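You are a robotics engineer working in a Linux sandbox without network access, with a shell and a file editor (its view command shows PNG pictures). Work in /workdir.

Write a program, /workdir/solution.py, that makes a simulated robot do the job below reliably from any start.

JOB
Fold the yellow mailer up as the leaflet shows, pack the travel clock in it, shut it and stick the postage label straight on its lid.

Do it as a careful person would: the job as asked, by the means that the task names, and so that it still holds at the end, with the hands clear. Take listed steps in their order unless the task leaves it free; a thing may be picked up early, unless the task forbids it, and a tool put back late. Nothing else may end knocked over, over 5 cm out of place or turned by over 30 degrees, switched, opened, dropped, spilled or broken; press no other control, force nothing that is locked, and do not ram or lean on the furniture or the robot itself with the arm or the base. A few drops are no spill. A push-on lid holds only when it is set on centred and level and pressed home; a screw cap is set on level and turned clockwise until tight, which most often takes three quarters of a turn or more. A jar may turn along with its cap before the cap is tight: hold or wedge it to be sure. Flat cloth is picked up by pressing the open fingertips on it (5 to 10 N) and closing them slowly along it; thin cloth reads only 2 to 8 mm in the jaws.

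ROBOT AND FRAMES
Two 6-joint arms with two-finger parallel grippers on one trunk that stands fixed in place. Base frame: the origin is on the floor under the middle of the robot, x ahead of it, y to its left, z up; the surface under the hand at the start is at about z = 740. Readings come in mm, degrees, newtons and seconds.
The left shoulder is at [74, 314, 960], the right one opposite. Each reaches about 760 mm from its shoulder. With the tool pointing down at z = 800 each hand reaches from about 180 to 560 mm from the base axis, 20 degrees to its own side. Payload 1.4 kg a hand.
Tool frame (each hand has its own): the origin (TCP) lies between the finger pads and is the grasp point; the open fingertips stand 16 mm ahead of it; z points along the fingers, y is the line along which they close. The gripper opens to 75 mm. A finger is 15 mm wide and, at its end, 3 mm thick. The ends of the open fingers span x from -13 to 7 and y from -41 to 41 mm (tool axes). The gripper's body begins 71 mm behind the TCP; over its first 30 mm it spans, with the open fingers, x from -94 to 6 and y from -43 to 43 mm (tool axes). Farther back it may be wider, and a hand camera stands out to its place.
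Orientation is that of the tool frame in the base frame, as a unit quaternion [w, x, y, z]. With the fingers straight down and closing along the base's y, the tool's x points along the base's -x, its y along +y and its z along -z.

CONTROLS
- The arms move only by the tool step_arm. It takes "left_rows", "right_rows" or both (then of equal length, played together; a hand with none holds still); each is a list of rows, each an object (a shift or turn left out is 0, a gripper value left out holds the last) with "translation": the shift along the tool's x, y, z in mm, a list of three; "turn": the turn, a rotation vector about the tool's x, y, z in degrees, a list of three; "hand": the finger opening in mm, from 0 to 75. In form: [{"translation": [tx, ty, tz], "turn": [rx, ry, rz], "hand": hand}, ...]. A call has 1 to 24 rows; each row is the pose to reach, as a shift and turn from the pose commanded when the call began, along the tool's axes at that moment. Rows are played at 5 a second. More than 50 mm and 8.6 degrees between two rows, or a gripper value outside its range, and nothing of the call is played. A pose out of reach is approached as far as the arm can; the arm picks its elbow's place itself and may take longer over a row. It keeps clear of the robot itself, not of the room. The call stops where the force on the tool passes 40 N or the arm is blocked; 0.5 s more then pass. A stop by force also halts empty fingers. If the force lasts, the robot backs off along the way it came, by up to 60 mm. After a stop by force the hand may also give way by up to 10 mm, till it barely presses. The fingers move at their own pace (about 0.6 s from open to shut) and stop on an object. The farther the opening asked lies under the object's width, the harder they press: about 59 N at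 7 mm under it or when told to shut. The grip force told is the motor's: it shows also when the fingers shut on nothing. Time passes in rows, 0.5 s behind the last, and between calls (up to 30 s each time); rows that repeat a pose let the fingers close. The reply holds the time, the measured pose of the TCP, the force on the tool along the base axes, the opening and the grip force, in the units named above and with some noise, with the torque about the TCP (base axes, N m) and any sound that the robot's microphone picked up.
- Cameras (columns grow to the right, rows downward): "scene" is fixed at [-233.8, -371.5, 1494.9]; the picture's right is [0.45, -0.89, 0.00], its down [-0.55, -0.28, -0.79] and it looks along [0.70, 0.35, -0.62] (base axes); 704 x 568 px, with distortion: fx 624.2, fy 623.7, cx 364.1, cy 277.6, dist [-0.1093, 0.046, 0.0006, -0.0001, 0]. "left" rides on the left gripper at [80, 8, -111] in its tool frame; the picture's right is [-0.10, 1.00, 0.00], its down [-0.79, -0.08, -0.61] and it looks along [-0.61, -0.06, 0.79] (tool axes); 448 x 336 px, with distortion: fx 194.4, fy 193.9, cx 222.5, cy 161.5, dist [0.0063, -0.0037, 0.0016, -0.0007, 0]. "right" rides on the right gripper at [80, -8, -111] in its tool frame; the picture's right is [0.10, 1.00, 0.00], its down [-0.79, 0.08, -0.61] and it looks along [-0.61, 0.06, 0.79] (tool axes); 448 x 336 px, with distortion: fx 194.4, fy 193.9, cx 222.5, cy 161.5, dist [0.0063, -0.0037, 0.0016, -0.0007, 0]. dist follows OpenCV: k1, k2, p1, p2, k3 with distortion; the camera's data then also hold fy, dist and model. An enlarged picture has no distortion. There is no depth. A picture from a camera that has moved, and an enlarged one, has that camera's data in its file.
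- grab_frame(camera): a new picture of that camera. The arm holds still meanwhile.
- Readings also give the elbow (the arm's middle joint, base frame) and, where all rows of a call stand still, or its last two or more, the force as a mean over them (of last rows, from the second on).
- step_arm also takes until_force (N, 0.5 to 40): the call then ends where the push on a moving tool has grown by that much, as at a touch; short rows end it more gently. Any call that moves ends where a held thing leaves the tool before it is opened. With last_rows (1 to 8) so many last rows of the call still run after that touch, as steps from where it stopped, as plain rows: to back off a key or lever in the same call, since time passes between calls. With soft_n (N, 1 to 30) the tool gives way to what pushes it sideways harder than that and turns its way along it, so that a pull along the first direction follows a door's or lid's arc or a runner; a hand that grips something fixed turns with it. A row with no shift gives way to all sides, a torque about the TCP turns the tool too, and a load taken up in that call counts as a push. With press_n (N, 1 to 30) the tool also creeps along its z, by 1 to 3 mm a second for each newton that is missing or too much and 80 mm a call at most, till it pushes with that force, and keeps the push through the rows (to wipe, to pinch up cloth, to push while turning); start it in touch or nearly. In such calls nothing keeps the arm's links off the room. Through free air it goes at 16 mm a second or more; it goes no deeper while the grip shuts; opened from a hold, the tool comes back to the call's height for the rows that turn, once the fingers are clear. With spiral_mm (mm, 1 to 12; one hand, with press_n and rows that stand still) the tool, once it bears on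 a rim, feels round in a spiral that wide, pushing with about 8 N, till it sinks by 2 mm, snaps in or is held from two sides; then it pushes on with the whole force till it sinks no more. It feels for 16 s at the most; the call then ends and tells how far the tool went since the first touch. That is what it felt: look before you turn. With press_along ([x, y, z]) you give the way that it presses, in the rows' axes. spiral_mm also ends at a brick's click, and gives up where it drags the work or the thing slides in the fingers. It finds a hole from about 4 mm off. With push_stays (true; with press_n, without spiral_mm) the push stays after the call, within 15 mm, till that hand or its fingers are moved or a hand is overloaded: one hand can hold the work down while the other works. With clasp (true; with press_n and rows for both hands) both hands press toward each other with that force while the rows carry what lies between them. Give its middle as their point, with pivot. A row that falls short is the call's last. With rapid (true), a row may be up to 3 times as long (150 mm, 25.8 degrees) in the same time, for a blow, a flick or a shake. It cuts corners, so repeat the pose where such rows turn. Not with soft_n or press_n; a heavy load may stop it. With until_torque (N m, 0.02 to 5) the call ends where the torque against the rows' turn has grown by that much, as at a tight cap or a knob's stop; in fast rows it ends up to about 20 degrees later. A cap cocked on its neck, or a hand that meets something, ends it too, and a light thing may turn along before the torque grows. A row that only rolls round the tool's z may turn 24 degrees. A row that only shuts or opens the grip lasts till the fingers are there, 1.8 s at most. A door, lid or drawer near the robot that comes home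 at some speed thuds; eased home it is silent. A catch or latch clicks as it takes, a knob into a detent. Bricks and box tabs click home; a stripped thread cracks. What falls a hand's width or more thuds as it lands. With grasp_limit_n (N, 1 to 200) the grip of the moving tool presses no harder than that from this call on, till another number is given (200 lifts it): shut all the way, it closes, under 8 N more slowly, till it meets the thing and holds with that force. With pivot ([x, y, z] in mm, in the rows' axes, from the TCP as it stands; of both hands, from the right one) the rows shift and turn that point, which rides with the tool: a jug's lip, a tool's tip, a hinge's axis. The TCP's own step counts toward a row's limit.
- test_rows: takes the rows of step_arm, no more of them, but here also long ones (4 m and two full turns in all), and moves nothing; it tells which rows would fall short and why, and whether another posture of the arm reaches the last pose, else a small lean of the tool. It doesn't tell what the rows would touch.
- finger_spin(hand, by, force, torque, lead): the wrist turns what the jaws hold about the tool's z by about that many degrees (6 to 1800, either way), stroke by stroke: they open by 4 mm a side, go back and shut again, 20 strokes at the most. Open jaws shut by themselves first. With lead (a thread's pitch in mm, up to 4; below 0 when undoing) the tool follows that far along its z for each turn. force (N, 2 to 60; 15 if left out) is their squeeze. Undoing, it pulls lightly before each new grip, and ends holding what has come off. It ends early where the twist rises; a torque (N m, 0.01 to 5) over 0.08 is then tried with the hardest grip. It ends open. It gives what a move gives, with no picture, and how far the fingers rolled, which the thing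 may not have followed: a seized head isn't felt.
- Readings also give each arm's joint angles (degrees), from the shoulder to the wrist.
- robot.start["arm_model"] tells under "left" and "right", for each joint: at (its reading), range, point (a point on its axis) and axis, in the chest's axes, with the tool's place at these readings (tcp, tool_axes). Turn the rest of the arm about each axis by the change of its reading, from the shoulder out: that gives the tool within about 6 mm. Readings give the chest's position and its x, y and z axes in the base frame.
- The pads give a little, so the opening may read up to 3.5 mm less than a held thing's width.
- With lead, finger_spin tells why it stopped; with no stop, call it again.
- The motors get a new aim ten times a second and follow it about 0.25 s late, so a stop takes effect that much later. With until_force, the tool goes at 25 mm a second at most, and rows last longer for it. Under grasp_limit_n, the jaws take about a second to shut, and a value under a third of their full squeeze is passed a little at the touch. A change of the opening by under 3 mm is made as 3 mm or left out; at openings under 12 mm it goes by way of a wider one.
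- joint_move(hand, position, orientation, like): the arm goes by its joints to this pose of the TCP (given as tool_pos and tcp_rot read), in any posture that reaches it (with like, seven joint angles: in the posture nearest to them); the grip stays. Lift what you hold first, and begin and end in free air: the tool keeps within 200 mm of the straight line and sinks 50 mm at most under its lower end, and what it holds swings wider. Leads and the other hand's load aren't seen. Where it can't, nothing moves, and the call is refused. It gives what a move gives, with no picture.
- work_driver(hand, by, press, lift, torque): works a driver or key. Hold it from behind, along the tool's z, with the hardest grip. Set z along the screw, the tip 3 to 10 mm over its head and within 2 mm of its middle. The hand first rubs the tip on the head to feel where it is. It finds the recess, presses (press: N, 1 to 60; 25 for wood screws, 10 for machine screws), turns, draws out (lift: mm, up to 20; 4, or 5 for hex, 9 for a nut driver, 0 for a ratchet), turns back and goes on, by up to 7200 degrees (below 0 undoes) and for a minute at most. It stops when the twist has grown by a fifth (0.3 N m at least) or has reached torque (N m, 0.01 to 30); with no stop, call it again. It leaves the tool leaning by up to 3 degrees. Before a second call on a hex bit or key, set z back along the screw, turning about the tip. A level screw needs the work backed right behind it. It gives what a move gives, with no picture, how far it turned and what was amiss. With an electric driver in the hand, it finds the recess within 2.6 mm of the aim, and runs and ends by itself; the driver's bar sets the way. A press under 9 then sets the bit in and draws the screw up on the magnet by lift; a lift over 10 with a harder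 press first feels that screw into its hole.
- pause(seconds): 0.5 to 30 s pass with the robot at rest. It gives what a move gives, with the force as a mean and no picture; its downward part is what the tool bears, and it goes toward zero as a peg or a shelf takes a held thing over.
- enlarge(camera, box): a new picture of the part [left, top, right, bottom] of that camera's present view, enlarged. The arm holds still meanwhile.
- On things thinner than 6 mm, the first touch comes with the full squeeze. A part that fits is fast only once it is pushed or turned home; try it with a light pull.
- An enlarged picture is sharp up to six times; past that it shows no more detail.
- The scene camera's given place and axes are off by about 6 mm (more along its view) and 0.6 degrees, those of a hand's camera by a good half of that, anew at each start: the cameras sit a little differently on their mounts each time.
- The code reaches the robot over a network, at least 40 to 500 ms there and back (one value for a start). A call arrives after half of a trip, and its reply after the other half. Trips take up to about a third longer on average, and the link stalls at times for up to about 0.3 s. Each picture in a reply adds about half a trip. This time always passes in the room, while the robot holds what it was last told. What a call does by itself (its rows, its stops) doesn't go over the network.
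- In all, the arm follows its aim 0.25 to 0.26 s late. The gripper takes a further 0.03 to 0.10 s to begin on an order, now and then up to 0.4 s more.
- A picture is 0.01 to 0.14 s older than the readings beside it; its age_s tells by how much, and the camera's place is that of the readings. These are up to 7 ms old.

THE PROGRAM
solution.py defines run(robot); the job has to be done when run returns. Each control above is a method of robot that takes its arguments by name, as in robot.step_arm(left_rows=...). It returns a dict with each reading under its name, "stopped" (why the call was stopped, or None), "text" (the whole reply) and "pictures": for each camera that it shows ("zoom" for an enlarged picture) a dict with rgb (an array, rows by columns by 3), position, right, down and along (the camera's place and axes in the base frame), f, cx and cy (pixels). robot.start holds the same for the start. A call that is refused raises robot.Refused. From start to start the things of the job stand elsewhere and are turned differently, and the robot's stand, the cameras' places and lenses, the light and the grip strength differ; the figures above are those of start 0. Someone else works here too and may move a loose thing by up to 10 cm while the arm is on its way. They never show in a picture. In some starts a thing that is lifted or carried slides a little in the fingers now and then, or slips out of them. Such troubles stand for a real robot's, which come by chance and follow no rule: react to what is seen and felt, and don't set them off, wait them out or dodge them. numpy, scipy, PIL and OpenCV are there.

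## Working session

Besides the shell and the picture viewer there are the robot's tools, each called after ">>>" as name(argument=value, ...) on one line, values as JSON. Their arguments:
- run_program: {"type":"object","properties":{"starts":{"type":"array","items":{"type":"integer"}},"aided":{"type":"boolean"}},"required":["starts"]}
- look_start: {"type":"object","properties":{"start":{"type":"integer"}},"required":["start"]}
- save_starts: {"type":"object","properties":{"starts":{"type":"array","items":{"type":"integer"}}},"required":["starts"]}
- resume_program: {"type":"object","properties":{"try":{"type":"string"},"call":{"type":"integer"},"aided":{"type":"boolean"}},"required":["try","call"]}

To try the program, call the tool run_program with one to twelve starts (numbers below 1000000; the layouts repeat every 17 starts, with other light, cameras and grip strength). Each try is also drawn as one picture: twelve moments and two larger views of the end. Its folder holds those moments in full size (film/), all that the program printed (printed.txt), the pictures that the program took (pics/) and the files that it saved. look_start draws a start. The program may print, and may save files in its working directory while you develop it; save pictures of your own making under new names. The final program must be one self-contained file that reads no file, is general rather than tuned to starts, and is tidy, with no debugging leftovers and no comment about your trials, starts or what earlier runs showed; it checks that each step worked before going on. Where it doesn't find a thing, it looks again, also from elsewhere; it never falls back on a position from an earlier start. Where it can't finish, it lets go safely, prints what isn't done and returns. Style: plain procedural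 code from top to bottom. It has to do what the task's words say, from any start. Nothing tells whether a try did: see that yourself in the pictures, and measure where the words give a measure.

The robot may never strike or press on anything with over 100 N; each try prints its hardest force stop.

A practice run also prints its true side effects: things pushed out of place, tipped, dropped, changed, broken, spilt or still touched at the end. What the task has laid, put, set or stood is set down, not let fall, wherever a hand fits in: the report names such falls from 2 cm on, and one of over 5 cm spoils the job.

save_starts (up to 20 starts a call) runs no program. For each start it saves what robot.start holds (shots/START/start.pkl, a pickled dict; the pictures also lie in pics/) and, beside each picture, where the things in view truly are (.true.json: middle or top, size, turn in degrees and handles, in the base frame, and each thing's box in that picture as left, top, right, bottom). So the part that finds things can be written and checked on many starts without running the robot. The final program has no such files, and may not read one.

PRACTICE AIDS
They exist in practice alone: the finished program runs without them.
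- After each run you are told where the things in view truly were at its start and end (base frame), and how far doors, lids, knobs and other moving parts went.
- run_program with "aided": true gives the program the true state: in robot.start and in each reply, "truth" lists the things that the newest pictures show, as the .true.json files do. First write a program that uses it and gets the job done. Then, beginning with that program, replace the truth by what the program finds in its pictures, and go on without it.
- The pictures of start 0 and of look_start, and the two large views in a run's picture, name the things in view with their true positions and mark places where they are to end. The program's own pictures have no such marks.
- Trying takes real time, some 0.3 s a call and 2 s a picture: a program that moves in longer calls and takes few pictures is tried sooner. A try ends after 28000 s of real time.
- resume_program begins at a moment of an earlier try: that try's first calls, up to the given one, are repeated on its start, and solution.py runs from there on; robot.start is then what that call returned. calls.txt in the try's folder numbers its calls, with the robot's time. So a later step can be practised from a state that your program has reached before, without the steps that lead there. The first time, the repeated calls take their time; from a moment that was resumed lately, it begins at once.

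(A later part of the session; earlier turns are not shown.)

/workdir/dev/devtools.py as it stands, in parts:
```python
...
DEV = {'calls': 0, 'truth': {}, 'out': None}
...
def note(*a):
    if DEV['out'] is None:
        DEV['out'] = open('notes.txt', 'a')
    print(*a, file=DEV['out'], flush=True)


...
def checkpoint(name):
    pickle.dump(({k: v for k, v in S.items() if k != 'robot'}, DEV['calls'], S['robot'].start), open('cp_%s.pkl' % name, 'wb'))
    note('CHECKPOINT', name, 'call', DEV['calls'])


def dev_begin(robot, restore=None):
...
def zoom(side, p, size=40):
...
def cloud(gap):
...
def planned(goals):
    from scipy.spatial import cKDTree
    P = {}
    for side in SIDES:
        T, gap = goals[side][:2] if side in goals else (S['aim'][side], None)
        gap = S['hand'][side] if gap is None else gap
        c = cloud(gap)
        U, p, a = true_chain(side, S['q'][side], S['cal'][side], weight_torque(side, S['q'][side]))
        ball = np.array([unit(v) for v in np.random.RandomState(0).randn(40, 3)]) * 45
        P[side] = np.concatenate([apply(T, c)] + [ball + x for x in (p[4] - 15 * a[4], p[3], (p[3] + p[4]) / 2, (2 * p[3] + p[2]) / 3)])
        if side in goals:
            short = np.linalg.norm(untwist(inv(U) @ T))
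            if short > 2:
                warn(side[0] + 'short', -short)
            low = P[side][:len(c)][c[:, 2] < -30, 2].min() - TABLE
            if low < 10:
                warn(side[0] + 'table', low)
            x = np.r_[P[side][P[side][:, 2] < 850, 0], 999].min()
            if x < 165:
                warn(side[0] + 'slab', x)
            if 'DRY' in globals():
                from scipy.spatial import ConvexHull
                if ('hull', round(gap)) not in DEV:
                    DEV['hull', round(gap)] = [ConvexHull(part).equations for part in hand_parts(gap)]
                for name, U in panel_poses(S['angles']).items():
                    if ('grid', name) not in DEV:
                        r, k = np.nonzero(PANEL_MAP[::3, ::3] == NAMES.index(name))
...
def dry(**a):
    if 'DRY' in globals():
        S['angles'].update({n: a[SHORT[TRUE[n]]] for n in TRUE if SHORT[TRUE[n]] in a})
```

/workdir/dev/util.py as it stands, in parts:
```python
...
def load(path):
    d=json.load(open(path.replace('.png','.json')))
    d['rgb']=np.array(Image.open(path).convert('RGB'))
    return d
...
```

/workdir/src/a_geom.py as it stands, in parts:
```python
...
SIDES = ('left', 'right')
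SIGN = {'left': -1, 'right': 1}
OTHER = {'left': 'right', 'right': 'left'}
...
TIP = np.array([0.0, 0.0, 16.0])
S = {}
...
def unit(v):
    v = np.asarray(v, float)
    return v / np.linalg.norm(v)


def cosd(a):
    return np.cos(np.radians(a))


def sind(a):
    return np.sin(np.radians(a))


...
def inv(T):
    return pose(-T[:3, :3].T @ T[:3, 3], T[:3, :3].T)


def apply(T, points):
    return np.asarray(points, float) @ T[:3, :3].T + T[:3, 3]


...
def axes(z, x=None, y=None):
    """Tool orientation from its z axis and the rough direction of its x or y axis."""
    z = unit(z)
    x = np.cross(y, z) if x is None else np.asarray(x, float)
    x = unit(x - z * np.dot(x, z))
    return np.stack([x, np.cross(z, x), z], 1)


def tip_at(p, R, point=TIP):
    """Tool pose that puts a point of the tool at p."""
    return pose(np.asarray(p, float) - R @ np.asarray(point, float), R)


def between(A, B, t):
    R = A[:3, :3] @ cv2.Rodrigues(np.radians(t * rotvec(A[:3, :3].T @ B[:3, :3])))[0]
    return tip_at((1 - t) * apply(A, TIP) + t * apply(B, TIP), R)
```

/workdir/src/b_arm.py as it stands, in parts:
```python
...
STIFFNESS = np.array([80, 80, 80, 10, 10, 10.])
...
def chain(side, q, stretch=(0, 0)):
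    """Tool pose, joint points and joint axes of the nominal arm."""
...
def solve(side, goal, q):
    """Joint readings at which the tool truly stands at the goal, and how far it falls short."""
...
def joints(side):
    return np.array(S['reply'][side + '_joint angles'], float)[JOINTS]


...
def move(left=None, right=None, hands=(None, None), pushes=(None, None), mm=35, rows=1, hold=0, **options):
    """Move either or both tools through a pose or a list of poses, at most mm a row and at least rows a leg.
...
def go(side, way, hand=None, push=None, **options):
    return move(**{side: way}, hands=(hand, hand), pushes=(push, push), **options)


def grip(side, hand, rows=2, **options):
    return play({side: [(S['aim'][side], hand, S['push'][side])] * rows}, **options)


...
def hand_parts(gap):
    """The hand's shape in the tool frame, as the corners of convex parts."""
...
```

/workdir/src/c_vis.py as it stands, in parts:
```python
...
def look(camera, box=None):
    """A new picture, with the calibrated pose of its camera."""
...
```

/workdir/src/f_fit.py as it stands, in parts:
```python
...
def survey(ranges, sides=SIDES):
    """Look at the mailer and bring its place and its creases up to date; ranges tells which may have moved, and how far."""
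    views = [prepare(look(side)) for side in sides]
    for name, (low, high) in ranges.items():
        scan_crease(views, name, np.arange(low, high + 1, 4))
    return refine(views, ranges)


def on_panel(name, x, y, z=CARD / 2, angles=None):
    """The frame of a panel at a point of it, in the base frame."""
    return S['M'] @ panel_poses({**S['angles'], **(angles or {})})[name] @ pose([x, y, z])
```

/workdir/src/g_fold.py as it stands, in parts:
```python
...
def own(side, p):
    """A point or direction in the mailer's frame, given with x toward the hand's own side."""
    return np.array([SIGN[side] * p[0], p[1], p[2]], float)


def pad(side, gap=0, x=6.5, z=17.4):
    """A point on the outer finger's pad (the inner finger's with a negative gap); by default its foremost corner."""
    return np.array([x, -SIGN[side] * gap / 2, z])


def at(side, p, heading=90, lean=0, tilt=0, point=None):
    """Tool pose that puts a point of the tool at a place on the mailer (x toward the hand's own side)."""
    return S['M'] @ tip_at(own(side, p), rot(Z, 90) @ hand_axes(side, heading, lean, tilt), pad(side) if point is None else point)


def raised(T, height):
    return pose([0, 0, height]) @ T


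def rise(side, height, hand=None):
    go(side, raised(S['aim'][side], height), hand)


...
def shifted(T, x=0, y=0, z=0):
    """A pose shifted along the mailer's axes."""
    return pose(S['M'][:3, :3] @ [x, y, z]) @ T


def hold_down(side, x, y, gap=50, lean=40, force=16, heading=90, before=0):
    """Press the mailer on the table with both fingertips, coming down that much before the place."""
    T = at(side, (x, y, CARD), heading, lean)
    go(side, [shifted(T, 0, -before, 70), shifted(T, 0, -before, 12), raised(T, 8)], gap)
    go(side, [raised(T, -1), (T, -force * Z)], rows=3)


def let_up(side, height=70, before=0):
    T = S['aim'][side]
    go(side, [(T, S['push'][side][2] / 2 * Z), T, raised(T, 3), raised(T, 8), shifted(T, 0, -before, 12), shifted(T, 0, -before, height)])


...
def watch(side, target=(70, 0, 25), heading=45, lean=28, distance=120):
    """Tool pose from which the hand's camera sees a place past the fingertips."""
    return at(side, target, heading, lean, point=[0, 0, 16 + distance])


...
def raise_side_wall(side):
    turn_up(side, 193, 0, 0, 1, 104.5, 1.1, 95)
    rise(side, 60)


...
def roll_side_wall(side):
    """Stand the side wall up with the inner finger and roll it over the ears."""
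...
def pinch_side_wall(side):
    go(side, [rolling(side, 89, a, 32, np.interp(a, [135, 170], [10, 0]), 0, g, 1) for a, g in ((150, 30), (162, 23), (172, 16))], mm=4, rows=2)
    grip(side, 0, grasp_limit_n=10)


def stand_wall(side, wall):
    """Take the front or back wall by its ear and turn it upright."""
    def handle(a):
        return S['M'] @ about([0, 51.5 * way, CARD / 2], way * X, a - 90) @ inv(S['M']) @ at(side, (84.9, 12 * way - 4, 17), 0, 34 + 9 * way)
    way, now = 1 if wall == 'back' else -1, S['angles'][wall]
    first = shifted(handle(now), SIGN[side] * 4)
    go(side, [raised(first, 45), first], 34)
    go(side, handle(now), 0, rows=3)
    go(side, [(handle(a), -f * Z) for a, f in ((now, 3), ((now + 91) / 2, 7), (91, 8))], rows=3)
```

```bash
cd /workdir && cat > /tmp/sc2.py <<'E'
import sys; sys.path.insert(0,'/workdir/dev')
from off import *
_,b,st=pickle.load(open('/workdir/runs/049_start8/self.pkl','rb')); S.update(st)
o=pickle.load(open('/workdir/runs/050_start8/self.pkl','rb'))
import collections
def frames(s,T):
    q=solve(s,T,[45,40,110,20,100,0])[0]; return chain(s,q)
F=[];C=collections.Counter()
for s,qa,Ts,r in o:
    m=re.findall(r'\(row (\d+): ([^;]+);',r)
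    k,why=(int(m[0][0]),m[0][1]) if m else (25,'none')
    C[why,k<=2]+=1
    if k>2 and 'other' in why: F.append({OTHER[s]:chain(OTHER[s],qa),s:frames(s,between(Ts[k-2],Ts[k-1],.5))})
print(C)
pickle.dump(F,open('/tmp/F2.pkl','wb'))
def feats(s,f):
    U,p,a=f
    return {'J4':p[3],'J5':p[4],'J6':p[5],'rail':apply(U,[-44,0,-76]),'cam':apply(U,[80,0,-120]),'tip':U[:3,3]}
R=collections.defaultdict(list)
for f in F:
    l,r=feats('left',f['left']),feats('right',f['right'])
    d,n=min((np.linalg.norm(l[a]-r[c]),tuple(sorted((a,c)))) for a in l for c in r)
    R[n].append(round(d))
for k in sorted(R): print(k,sorted(R[k]))
for s in SIDES:
    U,p,a=F[0][s]; print(apply(inv(U),p[3:]),a[3:]@U[:3,:3])
B=pickle.load(open('/tmp/F.pkl','rb'))[1]
print(sorted((round(apply(f[0],hand_parts(20)[2])[:,2].min()),round(apply(f[0],hand_parts(20)[2])[:,0].min())) for w,s,f in B if 'body' in w))
E
python3 /tmp/sc2.py
```

```text
Counter({('the arm would meet the other arm', False): 255, ('none', False): 39, ('joint 4 at its end (1 is at the shoulder)', False): 4, ("the arm can't take that pose from this posture", False): 1})
('J4', 'J5') [109, 111]
('J5', 'J5') [81, 82, 82, 83, 85, 85, 86, 86, 87, 87, 88, 88, 89, 89, 89, 90, 90, 90, 90, 90, 90, 91, 91, 91, 91, 92, 92, 92, 92, 92, 93, 93, 93, 94, 94, 94, 94, 94, 94, 95, 95, 95, 95, 95, 95, 95, 96, 96, 96, 96, 96, 97, 97, 97, 97, 97, 98, 98, 98, 98, 98, 99, 99, 99, 99, 100, 100, 100, 100, 101, 101, 101, 102, 102, 102, 103, 103, 103, 103, 103, 104, 104, 105, 105, 105, 106, 107, 107, 108, 110]
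('J5', 'J6') [82, 85, 88, 88, 90, 91, 91, 91, 92, 93, 97, 98]
('J5', 'cam') [48, 55, 72]
('J5', 'rail') [95, 96, 99]
('J6', 'cam') [51]
('J6', 'rail') [88, 92, 93]
('cam', 'rail') [65]
('rail', 'rail') [52, 66, 67, 69, 72, 73, 77, 77, 77, 78, 79, 81, 81, 83, 84, 87, 87, 88, 88, 89, 89, 92, 96, 97]
('rail', 'tip') [60, 83, 83, 87, 88, 92, 94]
('tip', 'tip') [26, 28, 32, 33, 34, 35, 36, 38, 38, 39, 39, 40, 42, 44, 45, 45, 47, 48, 48, 50, 50, 51, 51, 52, 52, 52, 52, 53, 53, 54, 54, 55, 55, 55, 55, 55, 57, 58, 58, 58, 59, 60, 60, 60, 60, 60, 60, 60, 61, 62, 63, 63, 63, 64, 64, 64, 65, 66, 66, 66, 66, 67, 67, 67, 68, 69, 70, 70, 70, 71, 71, 72, 72, 73, 73, 73, 74, 74, 75, 76, 77, 78, 78, 79, 80, 80, 81, 82, 83, 84, 85, 85, 86, 86, 86, 87, 88, 88, 88, 89, 89, 93, 95, 96, 96, 97, 99, 102, 102]
[[ -48.56    7.16 -239.89]
 [ -77.5   -21.01 -166.35]
 [ -43.99   -0.02 -131.08]] [[-0.53  0.84  0.11]
 [-0.85 -0.53  0.  ]
 [ 0.   -0.   -1.  ]]
[[ -47.47   -3.46 -240.12]
 [ -71.67   28.23 -166.22]
 [ -43.98   -0.   -130.98]] [[ 0.71  0.7  -0.07]
 [ 0.7  -0.71 -0.  ]
 [-0.   -0.    1.  ]]
[(741, 116), (742, 116), (743, 124), (746, 120), (746, 120), (749, 120), (750, 144), (752, 123), (755, 144), (755, 148), (756, 148), (756, 148), (764, 140), (767, 140), (770, 140), (773, 140), (773, 152), (776, 144), (777, 148), (778, 144), (780, 148), (782, 152), (782, 152), (783, 144), (783, 152), (784, 152), (785, 144), (790, 144), (791, 140), (793, 148), (793, 152), (794, 152), (795, 152), (795, 152), (796, 148), (797, 152), (797, 152), (797, 152), (800, 148), (802, 152), (803, 148), (803, 152), (804, 148), (805, 152), (805, 152), (806, 152), (807, 144), (808, 144), (808, 152), (809, 156), (810, 144), (810, 152), (811, 152), (811, 152), (812, 152), (812, 152), (813, 152), (813, 156), (814, 152), (815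, 148), (815, 152), (815, 152), (816, 144), (816, 152), (816, 152), (818, 152), (819, 156), (820, 144), (820, 148), (822, 156), (824, 144), (824, 152), (824, 152), (827, 144), (828, 152), (829, 148), (833, 144), (833, 148), (833, 152), (833, 152), (834, 156), (836, 148), (836, 148), (836, 152), (836, 156), (837, 156), (838, 148), (838, 156), (839, 152), (841, 152), (844, 136), (850, 144), (852, 136), (869, 116), (889, 136)]
```

```bash
cd /workdir && cat > /tmp/sc3.py <<'E'
import sys; sys.path.insert(0,'/workdir/dev')
from off import *
exec(open('/workdir/dev/devtools.py').read())
from scipy.spatial import cKDTree
F=pickle.load(open('/tmp/F2.pkl','rb'))
c=cloud(20)
def motor(s,f,lo,hi,r):
    U,p,a=f; ax=-SIGN[s]*a[4]; e=unit(np.cross(ax,[.3,.2,1])); g=np.cross(ax,e)
    return np.array([p[4]+h*ax+k*r*(cosd(t)*e+sind(t)*g) for h in np.linspace(lo,hi,5) for t in range(0,360,20) for k in (1,.5)])
f=F[0]
for s in SIDES: U,p,a=f[s]; print((p[4]-p[5])@(-SIGN[s]*a[4]))
H=[{s:apply(f[s][0],c) for s in SIDES} for f in F]
hh=np.array([cKDTree(h['left']).query(h['right'],distance_upper_bound=60)[0].min() for h in H])
print(np.round(np.sort(hh))[::5])
for lo,hi,r in ((-70,0,30),(-70,10,30),(-70,20,30),(-70,30,30),(-70,20,25),(-70,20,35),(-70,30,35),(-70,25,33)):
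    d=[]
    for f,h,x in zip(F,H,hh):
        if x>24:
            m={s:motor(s,f[s],lo,hi,r) for s in SIDES}
            d.append(min(cKDTree(m[s]).query(np.r_[m[OTHER[s]],h[OTHER[s]]])[0].min() for s in SIDES))
    print(lo,hi,r,len(d),np.percentile(d,[0,10,50,90,100]))
st,_,_=pickle.load(open('/workdir/runs/047_start8/cp_pinch.pkl','rb')); S.update(st)
f={s:chain(s,joints(s)) for s in SIDES}
m={s:motor(s,f[s],-70,25,30) for s in SIDES}; print(cKDTree(m['left']).query(m['right'])[0].min())
E
python3 /tmp/sc3.py
```

```text
39.540131458700564
39.543377947429114
[ 0.  0.  0.  0.  0.  1.  1.  1.  1.  1.  1.  1.  1.  1.  1.  1.  1.  1.  1.  1.  1.  1.  1.  1.  1.  2.  2.  2.  2.  2.  3.  5.  6.  6.  8.  8. 12. 14. 15. 16. 18. 20. 23. 26. 30. 33. 36. 44. 48.
 55. inf]
-70 0 30 43 [29.61 41.43 49.73 56.8  62.26]
-70 10 30 43 [27.75 35.27 40.08 45.66 50.37]
-70 20 30 43 [23.62 27.38 31.03 35.82 47.86]
-70 30 30 43 [14.72 18.51 22.14 26.58 39.78]
-70 20 25 43 [25.8  33.02 37.89 42.28 49.87]
-70 20 35 43 [18.29 21.4  24.49 29.09 42.98]
-70 30 35 43 [ 9.48 12.3  15.64 20.84 35.01]
-70 25 33 43 [16.54 18.83 22.86 27.51 42.16]
34.72203470169058
```

```bash
cd /workdir && python3 - <<'E'
s=open('src/g_fold.py').read()
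s=s[:s.index('def stand_wall')]+'''def stand_wall(side, wall):
    """Take the front or back wall by its ear and turn it upright."""
    def handle(a):
        R = axes(-way * own(side, (sind(lean), cosd(lean), 0)), x=way * own(side, X))
        return on_panel(ear, SIGN[side] * (124 + 4 * way), 69 * way, angles={wall: a, ear: 72}) @ tip_at([0, 0, 0], R, pad(side))
    way, now, ear = 1 if wall == 'back' else -1, S['angles'][wall], '%s %s ear' % (side, wall)
    lean = 33 + 10 * way
    go(side, [raised(handle(now), 45), handle(now)], 30)
    grip(side, 0)
    go(side, [(handle(a), -f * Z) for a, f in ((now, 3), ((now + 90) / 2, 6), (90, 7))], rows=2)
'''
open('src/g_fold.py','w').write(s)
s=open('dev/devtools.py').read()
a=s.index("        ball = np.array([unit(v)"); b=s.index("        if side in goals:\n            short")
s=s[:a]+'''        push = goals[side][2] if side in goals else S['push'][side]
        Uc, pc, ac = chain(side, S['q'][side] + np.degrees(np.cross(a, apply(U, TIP) - p) @ push / 1000 / STIFFNESS))
        ball = np.array([unit(v) for v in np.random.RandomState(0).randn(40, 3)]) * 45
        pm, am = (pc, ac) if side in goals else chain(side, S['q'][side])[1:]
        ax = -SIGN[side] * am[4]; e = unit(np.cross(ax, [.3, .2, 1])); g = np.cross(ax, e)
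        motor = [pm[4] + h * ax + k * (cosd(t) * e + sind(t) * g) for h in (-30, 5, 38) for t in range(0, 360, 20) for k in (38, 19)]
        P[side] = np.concatenate([apply(T, c), motor] + [ball + x for x in (p[3], (p[3] + p[4]) / 2, (2 * p[3] + p[2]) / 3)])
'''+s[b:]
s=s.replace("""            x = np.r_[P[side][P[side][:, 2] < 850, 0], 999].min()
            if x < 165:""","""            C = apply(Uc, c)
            x = np.r_[C[C[:, 2] < 845, 0], 999].min()
            if x < 160:""")
open('dev/devtools.py','w').write(s)
E
cat > dev/x.py <<'E'
def off():
    go('left',S['aim']['left']); grip('left',30); rise('left',20)
def press():
    T=S['aim']['right']
    for f in (8,15):
        go('right',(T,-f*Z),rows=3)
    go('right',T,rows=2)
def run(robot):
    dev_begin(robot,('045_start8','roll'))
    DEV['strict']=1
    DEV['point']={'right':pad('right',0),'left':pad('left',0)}
    S['angles'].update({'right outer':86,'right top':67,'right inner':60,'right front ear':90,'right back ear':90,'front':77,'back':77,'lid':7})
    let_up('left',52)
    stand_wall('left','front'); off()
    stand_wall('left','back')
    pinch_side_wall('right')
    grip('right',0,grasp_limit_n=25)
    checkpoint('pinch')
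    off()
    S['angles']['front']=80
    stand_wall('left','front')
    checkpoint('stood')
    press()
    grip('right',0,grasp_limit_n=8)
    press()
    look('right')
    grip('right',13); grip('right',20); grip('right',30)
    look('right'); look('left')
E
./dry | grep 'hands\|slab\|short\|:L' ; ./mk
```

```text
run:14 stand_wall:251 !l:lfe=-2 !lslab=156
run:21 stand_wall:249 !hands=11
run:21 stand_wall:250 grip:198 !l:lfe=-1 !hands=11
run:21 stand_wall:251 !l:lfe=-2 !hands=10
run:23 press:6 !r:ro=1 !r:rt=-2 !r:ri=-4 !r:rfe=-3 !rslab=150
run:25 press:6 !r:ro=1 !r:rt=-2 !r:ri=-4 !r:rfe=-3 !rslab=150
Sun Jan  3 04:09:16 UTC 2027
```

```bash
cd /workdir && sed -i 's/for f in (8,15)/for f in (10,)/' dev/x.py && sed -i 's/\[135, 170\], \[10, 0\]/[135, 170], [10, 3]/; s/lean = 33 + 10 \* way/lean = 31 + 12 * way/' src/g_fold.py && ./dry | grep 'hands\|slab\|short\|:L' ; ./mk
```

```text
run:23 press:6 !r:ro=-0 !r:rt=-4 !r:ri=-3 !r:rfe=-2 !rslab=160
run:25 press:6 !r:ro=-0 !r:rt=-4 !r:ri=-3 !r:rfe=-2 !rslab=160
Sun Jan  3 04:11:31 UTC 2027
```

>>> resume_program(try="045_start8", call=174, aided=true)

```text
start 8: the program ran to its end; ended at 359 s after 30 calls; force stops 0; side effects: lp mailer left front ear is still touched; lp mailer right inner is still touched; picture: runs/051_start8/film.png
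truly, at the start (base frame, mm): yellow mailer middle [394.0, 2.0, 741.0], turned -104.0 degrees; travel clock middle [454.0, 381.0, 752.0], turned -168.0 degrees; yellow mailer inside top [398.0, 1.0, 743.0], turned -104.0 degrees; postage label middle [493.0, -245.0, 815.0], turned -107.0 degrees; yellow mailer right inner wall middle [353.0, -159.0, 741.0], turned to 0.0 degrees (shut 90.0, open 0.0); yellow mailer right wall top middle [360.0, -134.0, 741.0], turned to 0.0 degrees (shut 90.0, open 0.0); yellow mailer right front ear middle [296.0, -84.0, 741.0], turned to -0.0 degrees (shut 90.0, open 0.0); yellow mailer right outer wall middle [367.0, -107.0, 741.0], turned to -0.0 degrees (shut 90.0, open 0.0); yellow mailer right back ear middle [440.0, -120.0, 741.0], turned to 0.0 degrees (shut 90.0, open 0.0); yellow mailer front wall middle [321.0, 20.0, 741.0], turned to 0.0 degrees (shut 90.0, open 0.0); yellow mailer back wall middle [467.0, -17.0, 741.0], turned to -0.0 degrees (shut 90.0, open 0.0); yellow mailer right lid wing middle [517.0, -126.0, 741.0], turned to 0.0 degrees (shut 90.0, open 0.0); label feeder middle [532.0, -257.0, 777.0], turned -107.0 degrees; yellow mailer lid middle [539.0, -35.0, 741.0], turned to -0.0 degrees (shut 90.0, open 0.0); yellow mailer left front ear middle [348.0, 124.0, 741.0], turned to -0.0 degrees (shut 90.0, open 0.0); yellow mailer left outer wall middle [422.0, 111.0, 741.0], turned to -0.0 degrees (shut 90.0, open 0.0)
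truly, at the end (base frame, mm): yellow mailer middle [354.0, 60.0, 742.0], turned -90.0 degrees; travel clock middle [454.0, 381.0, 752.0], turned -168.0 degrees; postage label middle [493.0, -245.0, 815.0], turned -107.0 degrees; yellow mailer right inner wall middle [354.0, -13.0, 774.0], turned to 89.8 degrees (shut 90.0, open 0.0); yellow mailer left front ear middle [324.0, 151.0, 764.0], turned to 73.4 degrees (shut 90.0, open 0.0); yellow mailer right wall top middle [354.0, -28.0, 792.0], turned to 60.2 degrees (shut 90.0, open 0.0); yellow mailer right outer wall middle [354.0, -30.0, 766.0], turned to 86.8 degrees (shut 90.0, open 0.0); yellow mailer right front ear middle [325.0, -25.0, 764.0], turned to 89.3 degrees (shut 90.0, open 0.0); yellow mailer left outer wall middle [354.0, 172.0, 742.0], turned to 0.2 degrees (shut 90.0, open 0.0); yellow mailer left back ear middle [387.0, 151.0, 767.0], turned to 73.4 degrees (shut 90.0, open 0.0); yellow mailer left wall top middle [354.0, 200.0, 742.0], turned to -0.1 degrees (shut 90.0, open 0.0); yellow mailer left inner wall middle [354.0, 226.0, 743.0], turned to 0.1 degrees (shut 90.0, open 0.0); yellow mailer right lid wing middle [414.0, -34.0, 840.0], turned to 1.4 degrees (shut 90.0, open 0.0); yellow mailer back wall middle [408.0, 60.0, 766.0], turned to 83.0 degrees (shut 90.0, open 0.0); yellow mailer front wall middle [303.0, 60.0, 766.0], turned to 91.9 degrees (shut 90.0, open 0.0); yellow mailer left lid wing middle [416.0, 154.0, 840.0], turned to -5.2 degrees (shut 90.0, open 0.0)
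truly, parts that move: yellow mailer right inner wall turns from 90 (shut) to 0 (open) degrees: 0 at the start, 0 to 110.4 on the way, 89.8 at the end; yellow mailer right wall top turns from 90 (shut) to 0 (open) degrees: 0 at the start, 0 to 79 on the way, 60.2 at the end; yellow mailer right front ear turns from 90 (shut) to 0 (open) degrees: -0 at the start, -0 to 91.8 on the way, 89.3 at the end; yellow mailer right outer wall turns from 90 (shut) to 0 (open) degrees: -0 at the start, -0 to 90.5 on the way, 86.8 at the end; yellow mailer right back ear turns from 90 (shut) to 0 (open) degrees: 0 at the start, 0 to 90 on the way, 88.8 at the end; yellow mailer front wall turns from 90 (shut) to 0 (open) degrees: 0 at the start, 0 to 91.9 on the way, 91.9 at the end; yellow mailer back wall turns from 90 (shut) to 0 (open) degrees: -0 at the start, -0 to 83.1 on the way, 83 at the end; yellow mailer right lid wing turns from 90 (shut) to 0 (open) degrees: 0 at the start, 0 to 1.4 on the way, 1.4 at the end
```

```bash
cd /workdir && ./nt; ./show - all 0-300 3 600
```

```text
runs/051_start8
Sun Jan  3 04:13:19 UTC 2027
#175 t322 L(-44 -11 56) e(1 1 1) f(0 0 -1) o29.6 R(73 2 31) e(-3 2 3) f(0 0 -2) o39.7  M 356 57 741 y-92 t0 | F=77 B=76 L=7 lfe=74 lbe=75 lw=5 ro=86 rt=67 ri=58 rfe=88 rbe=88 
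#176 t326 L(-97 -26 25) e(-1 -3 -1) f(0 0 -1) o29.6  |  
#177 t327 L(-97 -26 25) e(-2 -3 -1) f(0 0 0) o2.0  M 357 56 742 y-92 t0 | lfe=71 
#178 t329 L(-97 -21 18) e(-2 -3 -1) f(0 0 -7) o2.0  M 357 56 741 y-92 t0 | F=91 
#179 t330 L(-98 -20 18) e(-2 -1 -1) f(0 1 -1) o2.0  M 357 56 742 y-92 t0 |  
#180 t331 L(-96 -16 18) e(0 2 -1) f(0 0 0) o29.9  M 357 56 741 y-92 t0 |  
#181 t332 L(-95 -14 39) e(1 4 0) f(0 0 1) o29.9  |  
#182 t334 L(-99 15 27) e(-1 -1 -1) f(0 0 0) o29.9  M 356 56 741 y-92 t0 |  
#183 t335 L(-99 14 25) e(-1 -2 -2) f(0 0 2) o2.0  | lbe=73 
#184 t337 L(-99 6 15) e(-1 -5 -4) f(0 1 -6) o2.0  | rt=69 
#185 t338 R(81 2 25) e(-1 2 5) f(-2 1 -3) o15.1  M 356 58 741 y-92 t0 | ro=89 rt=79 ri=89 
#186 t340 R(81 2 25) e(-1 2 5) f(-2 1 -3) o13.0  | rt=74 ri=97 rfe=91 
#187 t342 R(81 2 25) e(-1 2 5) f(-2 1 -3) o11.9  | ro=90 rt=71 ri=101 rbe=90 
CHECKPOINT pinch call 187
#188 t343 L(-102 8 17) e(-4 -3 -2) f(0 0 0) o2.0 R(81 2 25) e(-1 2 5) f(-2 1 -3) o9.0  M 356 61 742 y-92 t0 | ri=110 rfe=90 
#189 t344 L(-101 7 17) e(-3 -3 -2) f(1 1 -1) o29.9  M 356 62 744 y-92 t1 | lfe=74 lw=3 
#190 t345 L(-99 11 40) e(-1 1 1) f(1 2 -2) o29.9  |  
#191 t347 L(-96 -22 23) e(0 0 -1) f(0 -1 1) o29.9  M 356 63 744 y-92 t2 |  
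#192 t348 L(-101 -25 21) e(-5 -3 -3) f(1 0 2) o2.0  M 356 61 744 y-91 t1 | lfe=72 ri=109 
#193 t350 L(-101 -25 12) e(-5 -7 -7) f(0 -1 -2) o2.0  M 355 61 742 y-91 t0 |  
CHECKPOINT stood call 193
#194 t351 R(81 0 23) e(-1 0 3) f(-1 1 -12) o9.0  |  !rslab=160
#195 t352 R(82 3 25) e(-1 3 5) f(-1 1 -3) o9.0  |  
#196 t353  |  
#197 t354 R(81 0 23) e(-1 0 3) f(-1 1 -12) o9.0  |  !rslab=160
#198 t355 R(82 3 26) e(0 3 5) f(-2 1 -4) o9.0  |  
#200 t356 R(82 3 25) e(-1 3 5) f(-1 1 -3) o11.0  M 354 60 742 y-90 t0 | rt=66 
#201 t357 R(78 4 26) e(-4 4 5) f(-1 0 -2) o20.0  M 354 60 742 y-90 t1 | B=83 ro=88 rt=63 ri=95 
#202 t359 R(78 4 25) e(-5 4 5) f(0 0 -2) o30.2  | rt=60 ri=90 
```

```bash
cd /workdir && cat > dev/x.py <<'E'
def off():
    go('left',S['aim']['left']); grip('left',30); rise('left',30)
def press(*fs):
    T=S['aim']['right']
    for f in fs:
        go('right',(T,-f*Z),rows=3)
    zoom('left',(80,0,8),25)
    go('right',T,rows=2)
def run(robot):
    dev_begin(robot,('051_start8','stood'))
    DEV['strict']=1
    DEV['point']={'right':pad('right',0),'left':pad('left',0)}
    off()
    go('left',watch('left',(-80,0,5),75,42,150),75)
    look('left'); zoom('left',(80,0,8),25)
    grip('right',0,grasp_limit_n=200)
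    zoom('left',(80,0,8),25)
    grip('right',0,grasp_limit_n=10)
    go('right',at('right',(84,-6,16),0,24,0),rows=5)
    zoom('left',(80,0,8),25)
    grip('right',0,grasp_limit_n=20)
    press(15,28)
    grip('right',13); grip('right',20); grip('right',30)
    zoom('left',(80,0,8),25)
E
./dry | grep 'hands\|slab\|short\|:L' ; ./mk
```

```text
run:14 !hands=1
run:16 grip:198 !r:ro=-0 !r:rt=-4 !r:ri=-3 !r:rfe=-2 !hands=3
run:18 grip:198 !r:ro=-0 !r:rt=-4 !r:ri=-3 !r:rfe=-2 !hands=3
run:19 !r:ro=-1 !r:rt=-4 !r:ri=-4 !r:rfe=-2 !hands=4
run:21 grip:198 !r:ro=-1 !r:rt=-4 !r:ri=-4 !r:rfe=-1 !hands=8
run:22 press:6 !r:ro=-1 !r:rt=-4 !r:ri=-4 !r:rfe=-1 !rslab=152
run:22 press:8 !r:ro=-1 !r:rt=-4 !r:ri=-4 !r:rfe=-1 !hands=8
run:23 grip:198 !r:ro=-1 !r:rt=-0 !r:ri=-3 !hands=8
run:23 grip:198 !r:ri=-3 !hands=8
run:23 grip:198 !r:ri=-3 !hands=8
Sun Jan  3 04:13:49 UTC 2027
```

```bash
cd /workdir && sed -i "s/watch('left',(-80,0,5),75,42,150)/at('left',(45,0,75),85,42)/; s/press(15,28)/press(12,22)/" dev/x.py; ./dry | grep 'hands\|slab\|short\|:L' ; ./mk
```

```text
run:14 !hands=14 !l:T=1
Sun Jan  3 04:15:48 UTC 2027
```

>>> resume_program(try="051_start8", call=193, aided=true)

```text
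start 8: the program ran to its end; ended at 371 s after 20 calls; force stops 0; side effects: lp mailer flap is still touched; picture: runs/052_start8/film.png
truly, at the start (base frame, mm): yellow mailer middle [394.0, 2.0, 741.0], turned -104.0 degrees; travel clock middle [454.0, 381.0, 752.0], turned -168.0 degrees; yellow mailer inside top [398.0, 1.0, 743.0], turned -104.0 degrees; postage label middle [493.0, -245.0, 815.0], turned -107.0 degrees; yellow mailer right inner wall middle [353.0, -159.0, 741.0], turned to 0.0 degrees (shut 90.0, open 0.0); yellow mailer right wall top middle [360.0, -134.0, 741.0], turned to 0.0 degrees (shut 90.0, open 0.0); yellow mailer right front ear middle [296.0, -84.0, 741.0], turned to -0.0 degrees (shut 90.0, open 0.0); yellow mailer right outer wall middle [367.0, -107.0, 741.0], turned to -0.0 degrees (shut 90.0, open 0.0); yellow mailer right back ear middle [440.0, -120.0, 741.0], turned to 0.0 degrees (shut 90.0, open 0.0); yellow mailer front wall middle [321.0, 20.0, 741.0], turned to 0.0 degrees (shut 90.0, open 0.0); yellow mailer back wall middle [467.0, -17.0, 741.0], turned to -0.0 degrees (shut 90.0, open 0.0); yellow mailer right lid wing middle [517.0, -126.0, 741.0], turned to 0.0 degrees (shut 90.0, open 0.0); label feeder middle [532.0, -257.0, 777.0], turned -107.0 degrees; yellow mailer lid middle [539.0, -35.0, 741.0], turned to -0.0 degrees (shut 90.0, open 0.0); yellow mailer left front ear middle [348.0, 124.0, 741.0], turned to -0.0 degrees (shut 90.0, open 0.0); yellow mailer left outer wall middle [422.0, 111.0, 741.0], turned to -0.0 degrees (shut 90.0, open 0.0)
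truly, at the end (base frame, mm): yellow mailer middle [359.0, 54.0, 741.0], turned -92.0 degrees; travel clock middle [454.0, 381.0, 752.0], turned -168.0 degrees; yellow mailer inside top [363.0, 54.0, 743.0], turned -92.0 degrees; postage label middle [493.0, -245.0, 815.0], turned -107.0 degrees; yellow mailer right inner wall middle [356.0, -27.0, 768.0], turned to 104.6 degrees (shut 90.0, open 0.0); yellow mailer right outer wall middle [356.0, -34.0, 766.0], turned to 89.6 degrees (shut 90.0, open 0.0); yellow mailer right wall top middle [356.0, -31.0, 790.0], turned to 74.2 degrees (shut 90.0, open 0.0); yellow mailer right front ear middle [326.0, -30.0, 765.0], turned to 89.4 degrees (shut 90.0, open 0.0); yellow mailer right back ear middle [389.0, -32.0, 767.0], turned to 89.4 degrees (shut 90.0, open 0.0); yellow mailer left lid wing middle [426.0, 146.0, 840.0], turned to -5.2 degrees (shut 90.0, open 0.0); yellow mailer left back ear middle [396.0, 144.0, 767.0], turned to 73.4 degrees (shut 90.0, open 0.0); yellow mailer left front ear middle [331.0, 147.0, 765.0], turned to 72.5 degrees (shut 90.0, open 0.0); yellow mailer lid middle [421.0, 52.0, 839.0], turned to 3.7 degrees (shut 90.0, open 0.0); yellow mailer front wall middle [307.0, 56.0, 765.0], turned to 87.4 degrees (shut 90.0, open 0.0); yellow mailer right lid wing middle [418.0, -42.0, 840.0], turned to -0.1 degrees (shut 90.0, open 0.0); yellow mailer back wall middle [414.0, 52.0, 765.0], turned to 82.2 degrees (shut 90.0, open 0.0)
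truly, parts that move: yellow mailer right inner wall turns from 90 (shut) to 0 (open) degrees: 0 at the start, 0 to 110.4 on the way, 104.6 at the end; yellow mailer right wall top turns from 90 (shut) to 0 (open) degrees: 0 at the start, 0 to 79 on the way, 74.2 at the end; yellow mailer right front ear turns from 90 (shut) to 0 (open) degrees: -0 at the start, -0 to 91.8 on the way, 89.4 at the end; yellow mailer right outer wall turns from 90 (shut) to 0 (open) degrees: -0 at the start, -0 to 90.6 on the way, 89.6 at the end; yellow mailer right back ear turns from 90 (shut) to 0 (open) degrees: 0 at the start, 0 to 90.1 on the way, 89.4 at the end; yellow mailer front wall turns from 90 (shut) to 0 (open) degrees: 0 at the start, 0 to 91.8 on the way, 87.4 at the end; yellow mailer back wall turns from 90 (shut) to 0 (open) degrees: -0 at the start, -0 to 82.5 on the way, 82.2 at the end; yellow mailer right lid wing turns from 90 (shut) to 0 (open) degrees: 0 at the start, -0.1 to 1.4 on the way, -0.1 at the end
```

```bash
cd /workdir && ./nt; ./show - all 0-300 3 600
```

```text
runs/052_start8
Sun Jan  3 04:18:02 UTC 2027
#194 t351 L(-102 -22 14) e(-6 -4 -5) f(1 0 3) o2.0 R(81 2 25) e(-1 2 5) f(-2 1 -3) o9.0  M 355 61 743 y-91 t1 | F=92 lfe=72 lbe=73 ro=90 rt=70 ri=110 rfe=90 rbe=90 
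#195 t352 L(-99 -21 15) e(-4 -3 -4) f(0 0 3) o30.2  M 356 62 743 y-92 t1 |  
#196 t353 L(-96 -16 49) e(-1 2 0) f(0 0 0) o29.9 R(78 2 26) e(-5 2 5) f(-2 1 -3) o9.0  M 356 65 745 y-92 t2 | lw=-5 
#197 t357 L(-64 10 73) e(-19 10 -2) f(5 0 -3) o75.1 R(84 6 25) e(2 6 4) f(-2 0 -1) o10.4  M 367 60 756 y-96 t9 | rt=76 ri=105 !hands=14
#200 t358  M 368 60 755 y-96 t9 |  
#202 t360 L(-61 8 74) e(-16 8 -1) f(4 0 -4) o75.1 R(85 6 25) e(3 6 4) f(-2 0 -2) o11.0  M 367 59 757 y-96 t10 |  
#203 t362 R(89 5 26) e(5 11 10) f(-2 0 -5) o12.5  M 363 57 760 y-93 t10 |  
#205 t363  M 363 56 760 y-93 t11 |  
#206 t364 R(89 3 23) e(5 9 7) f(-1 0 -15) o12.5  M 363 57 758 y-93 t10 | B=82 
#207 t366 L(-49 3 76) e(-4 3 1) f(2 0 -2) o75.1 R(91 -10 1) e(7 -4 -15) f(1 -2 -14) o9.0  M 359 52 741 y-93 t0 | F=88 L=2 
#209 t367 R(88 -6 8) e(4 0 -8) f(0 -1 5) o9.0  M 359 54 744 y-92 t1 |  
#210 t368 R(87 -6 12) e(3 0 -4) f(0 -1 2) o12.2  M 359 54 742 y-92 t0 | rt=74 
#211 t370 R(87 -6 12) e(3 0 -4) f(0 -1 2) o20.0  M 359 54 741 y-92 t0 |  
#212 t371 R(88 -6 12) e(4 0 -4) f(0 0 2) o29.9  |  
```

View /workdir/pics/m.png

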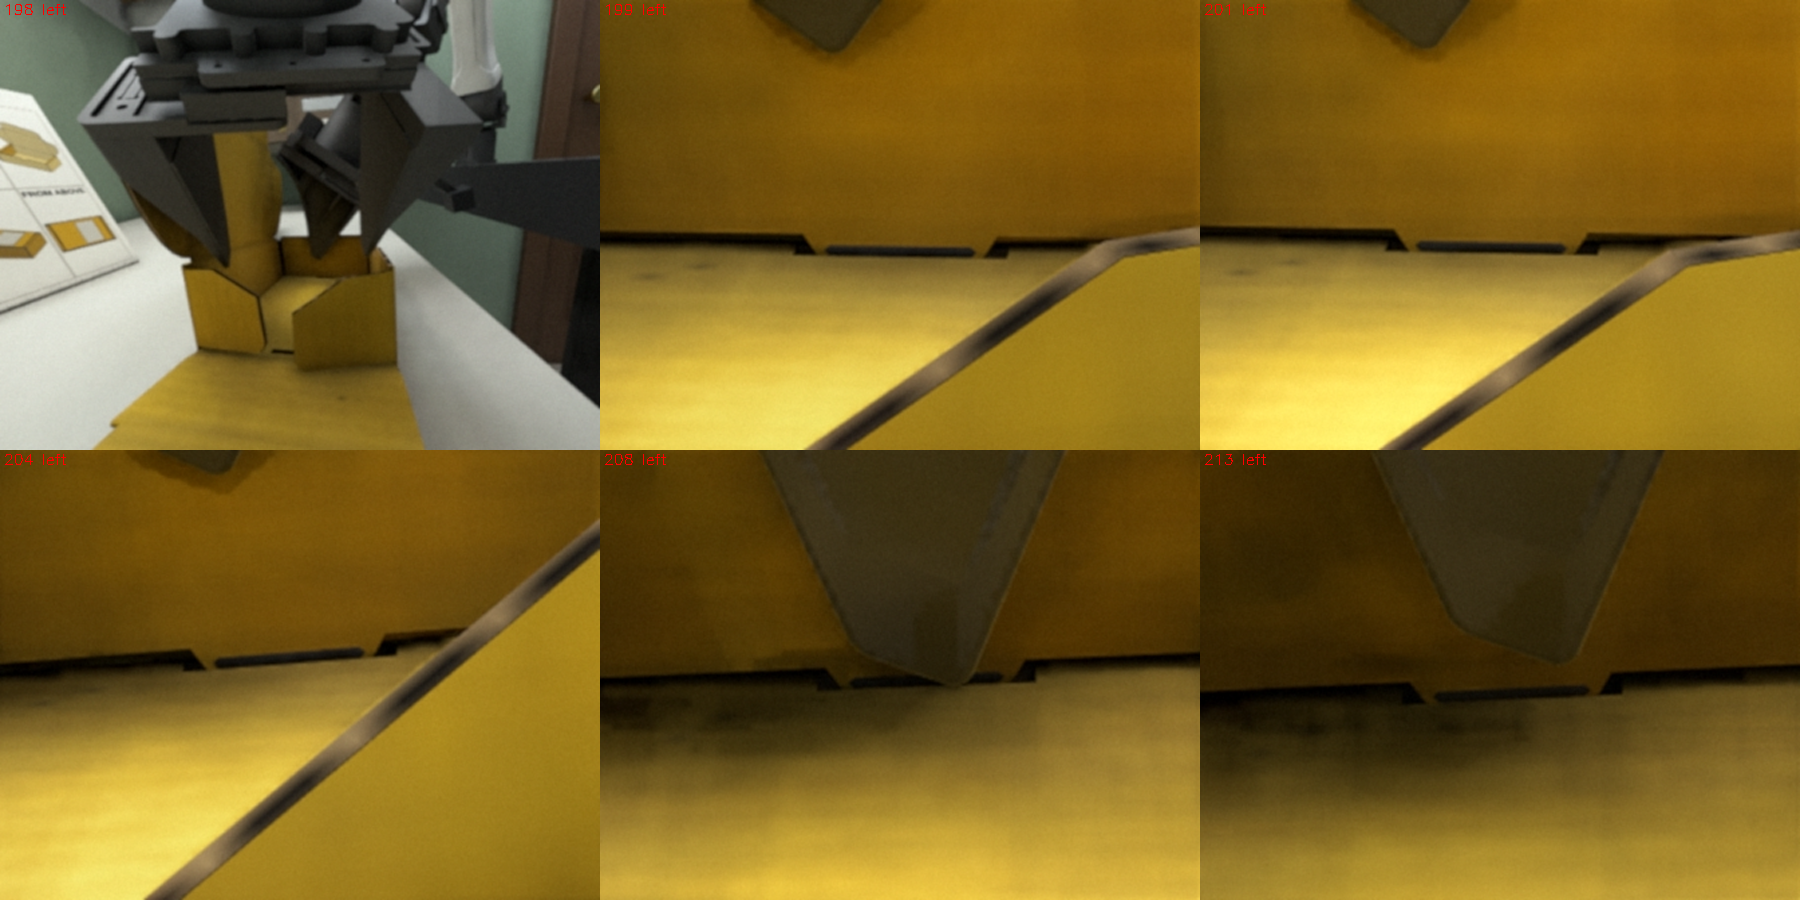

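```bash
cd /workdir && python3 - <<'E'
s=open('src/g_fold.py').read()
s=s.replace("""    grip(side, 0, grasp_limit_n=10)
""","""    grip(side, 0, 4)
    grip(side, 0, grasp_limit_n=22)
""")
s+='''

def leave_wall(side):
    go(side, S['aim'][side], 26, rows=3)
    go(side, shifted(S['aim'][side], SIGN[side] * 4, 0, 22))


def seat_tab(side):
    """Rock the pinch inward, which rubs the inner wall down until its tab sits in the slot."""
    T = at(side, (85, 0, 22), 0, 34, -13)
    go(side, [(S['aim'][side], -6 * Z), (T, -9 * Z)], rows=4, grasp_limit_n=30)
    note('seated'); look(OTHER[side])
    go(side, T, 34, rows=3, grasp_limit_n=200)
    go(side, at(side, (88, -5, 75), 0, 34))
'''
open('src/g_fold.py','w').write(s)
E
cat > dev/x.py <<'E'
def both(r={}):
    move(watch('left'),watch('right'),hands=(75,75))
    survey(r)
def setside(s,o,t,i): S['angles'].update({s+' outer':o,s+' top':t,s+' inner':i,s+' front ear':90,s+' back ear':90})
def run(robot):
    dev_begin(robot,('045_start8','ears'))
    DEV['strict']=1
    DEV['point']={'right':pad('right',0),'left':pad('left',0)}
    raise_side_wall('right'); dry(ro=45)
    go('right',watch('right',(120,0,35),30),75)
    survey({'right outer':(0,90)},['right'])
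    roll_side_wall('right'); setside('right',86,60,65)
    let_up('left',52)
    go('left',watch('left',(95,0,25),35),75)
    survey({},['left'])
    checkpoint('roll')
    stand_wall('left','front'); leave_wall('left'); S['angles']['front']=80
    stand_wall('left','back')
    pinch_side_wall('right')
    leave_wall('left')
    stand_wall('left','front'); leave_wall('left')
    go('left',[raised(S['aim']['left'],25),watch('left',(110,0,25),60)],75)
    checkpoint('stood')
    S['angles'].update(front=88,back=88); setside('right',90,85,95)
    seat_tab('right')
    both()
    checkpoint('right')
    go('left',watch('left',(120,0,35),30))
    hold_down('right',45,-14,30,30,20,80,10)
    raise_side_wall('left'); dry(lo=45)
    go('left',watch('left',(120,0,35),30),75)
    survey({'left outer':(0,90)},['left'])
    roll_side_wall('left')
    let_up('right',52)
    go('right',watch('right',(110,0,25),60),75)
    pinch_side_wall('left'); setside('left',90,85,95)
    seat_tab('left')
    both()
    checkpoint('box')
    zoom('left',(80,0,25),60); zoom('right',(-80,0,25),60)
E
./dry | grep 'hands\|slab\|short\|:L\|:T\|w=\|hold_d' ; ./mk
```

```text
run:17 stand_wall:252 !l:lfe=-3 !lslab=157
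run:29 hold_down:38 !r:F=0
run:29 hold_down:39 !r:floor=1
run:35 !r:T=-4
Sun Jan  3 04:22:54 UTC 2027
```

```bash
cd /workdir && sed -i "s/hold_down('right',45,-14,30,30,20,80,10)/hold_down('right',45,-13,20,30,20,82,8)/; s/go('right',watch('right',(110,0,25),60),75)/go('right',watch('right',(110,0,25),60))/" dev/x.py; ./dry | grep 'hands\|slab\|short\|:L\|:T\|w=\|hold_d' ; ./mk
```

```text
run:17 stand_wall:252 !l:lfe=-3 !lslab=157
run:29 hold_down:39 !r:floor=1
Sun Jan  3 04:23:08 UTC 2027
```

>>> resume_program(try="045_start8", call=159, aided=true)

```text
start 8: the program ran to its end; ended at 399 s after 71 calls; force stops 0; side effects: none; picture: runs/053_start8/film.png
truly, at the start (base frame, mm): yellow mailer middle [394.0, 2.0, 741.0], turned -104.0 degrees; travel clock middle [454.0, 381.0, 752.0], turned -168.0 degrees; yellow mailer inside top [398.0, 1.0, 743.0], turned -104.0 degrees; postage label middle [493.0, -245.0, 815.0], turned -107.0 degrees; yellow mailer right inner wall middle [353.0, -159.0, 741.0], turned to 0.0 degrees (shut 90.0, open 0.0); yellow mailer right wall top middle [360.0, -134.0, 741.0], turned to 0.0 degrees (shut 90.0, open 0.0); yellow mailer right front ear middle [296.0, -84.0, 741.0], turned to -0.0 degrees (shut 90.0, open 0.0); yellow mailer right outer wall middle [367.0, -107.0, 741.0], turned to -0.0 degrees (shut 90.0, open 0.0); yellow mailer right back ear middle [440.0, -120.0, 741.0], turned to 0.0 degrees (shut 90.0, open 0.0); yellow mailer front wall middle [321.0, 20.0, 741.0], turned to 0.0 degrees (shut 90.0, open 0.0); yellow mailer back wall middle [467.0, -17.0, 741.0], turned to -0.0 degrees (shut 90.0, open 0.0); yellow mailer right lid wing middle [517.0, -126.0, 741.0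], turned to 0.0 degrees (shut 90.0, open 0.0); label feeder middle [532.0, -257.0, 777.0], turned -107.0 degrees; yellow mailer lid middle [539.0, -35.0, 741.0], turned to -0.0 degrees (shut 90.0, open 0.0); yellow mailer left front ear middle [348.0, 124.0, 741.0], turned to -0.0 degrees (shut 90.0, open 0.0); yellow mailer left outer wall middle [422.0, 111.0, 741.0], turned to -0.0 degrees (shut 90.0, open 0.0)
truly, at the end (base frame, mm): yellow mailer middle [346.0, 65.0, 741.0], turned -91.0 degrees; travel clock middle [454.0, 381.0, 752.0], turned -168.0 degrees; yellow mailer inside top [350.0, 65.0, 743.0], turned -91.0 degrees; postage label middle [493.0, -245.0, 815.0], turned -107.0 degrees; yellow mailer right inner wall middle [343.0, -41.0, 792.0], turned to 69.6 degrees (shut 90.0, open 0.0); yellow mailer left inner wall middle [349.0, 164.0, 797.0], turned to 67.1 degrees (shut 90.0, open 0.0); yellow mailer right wall top middle [343.0, -60.0, 777.0], turned to 37.4 degrees (shut 90.0, open 0.0); yellow mailer left wall top middle [349.0, 184.0, 782.0], turned to 33.4 degrees (shut 90.0, open 0.0); yellow mailer right lid wing middle [412.0, -31.0, 839.0], turned to 1.4 degrees (shut 90.0, open 0.0); yellow mailer right front ear middle [309.0, -24.0, 768.0], turned to 76.4 degrees (shut 90.0, open 0.0); yellow mailer left lid wing middle [419.0, 157.0, 839.0], turned to -5.7 degrees (shut 90.0, open 0.0); yellow mailer left front ear middle [313.0, 156.0, 768.0], turned to 76.4 degrees (shut 90.0, open 0.0); yellow mailer right outer wall middle [343.0, -41.0, 757.0], turned to 41.2 degrees (shut 90.0, open 0.0); yellow mailer left outer wall middle [349.0, 169.0, 760.0], turned to 50.3 degrees (shut 90.0, open 0.0); yellow mailer right back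 ear middle [379.0, -27.0, 768.0], turned to 74.8 degrees (shut 90.0, open 0.0); yellow mailer left back ear middle [384.0, 154.0, 768.0], turned to 76.2 degrees (shut 90.0, open 0.0)
truly, parts that move: yellow mailer right inner wall turns from 90 (shut) to 0 (open) degrees: 0 at the start, 0 to 118.1 on the way, 69.6 at the end; yellow mailer right wall top turns from 90 (shut) to 0 (open) degrees: 0 at the start, 0 to 70.7 on the way, 37.4 at the end; yellow mailer right front ear turns from 90 (shut) to 0 (open) degrees: -0 at the start, -1.1 to 141.4 on the way, 76.4 at the end; yellow mailer right outer wall turns from 90 (shut) to 0 (open) degrees: -0 at the start, -0 to 90.5 on the way, 41.2 at the end; yellow mailer right back ear turns from 90 (shut) to 0 (open) degrees: 0 at the start, -0.9 to 139 on the way, 74.8 at the end; yellow mailer front wall turns from 90 (shut) to 0 (open) degrees: 0 at the start, 0 to 90.3 on the way, 77.7 at the end; yellow mailer back wall turns from 90 (shut) to 0 (open) degrees: -0 at the start, -0 to 82.8 on the way, 77.7 at the end; yellow mailer right lid wing turns from 90 (shut) to 0 (open) degrees: 0 at the start, 0 to 1.5 on the way, 1.4 at the end
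```

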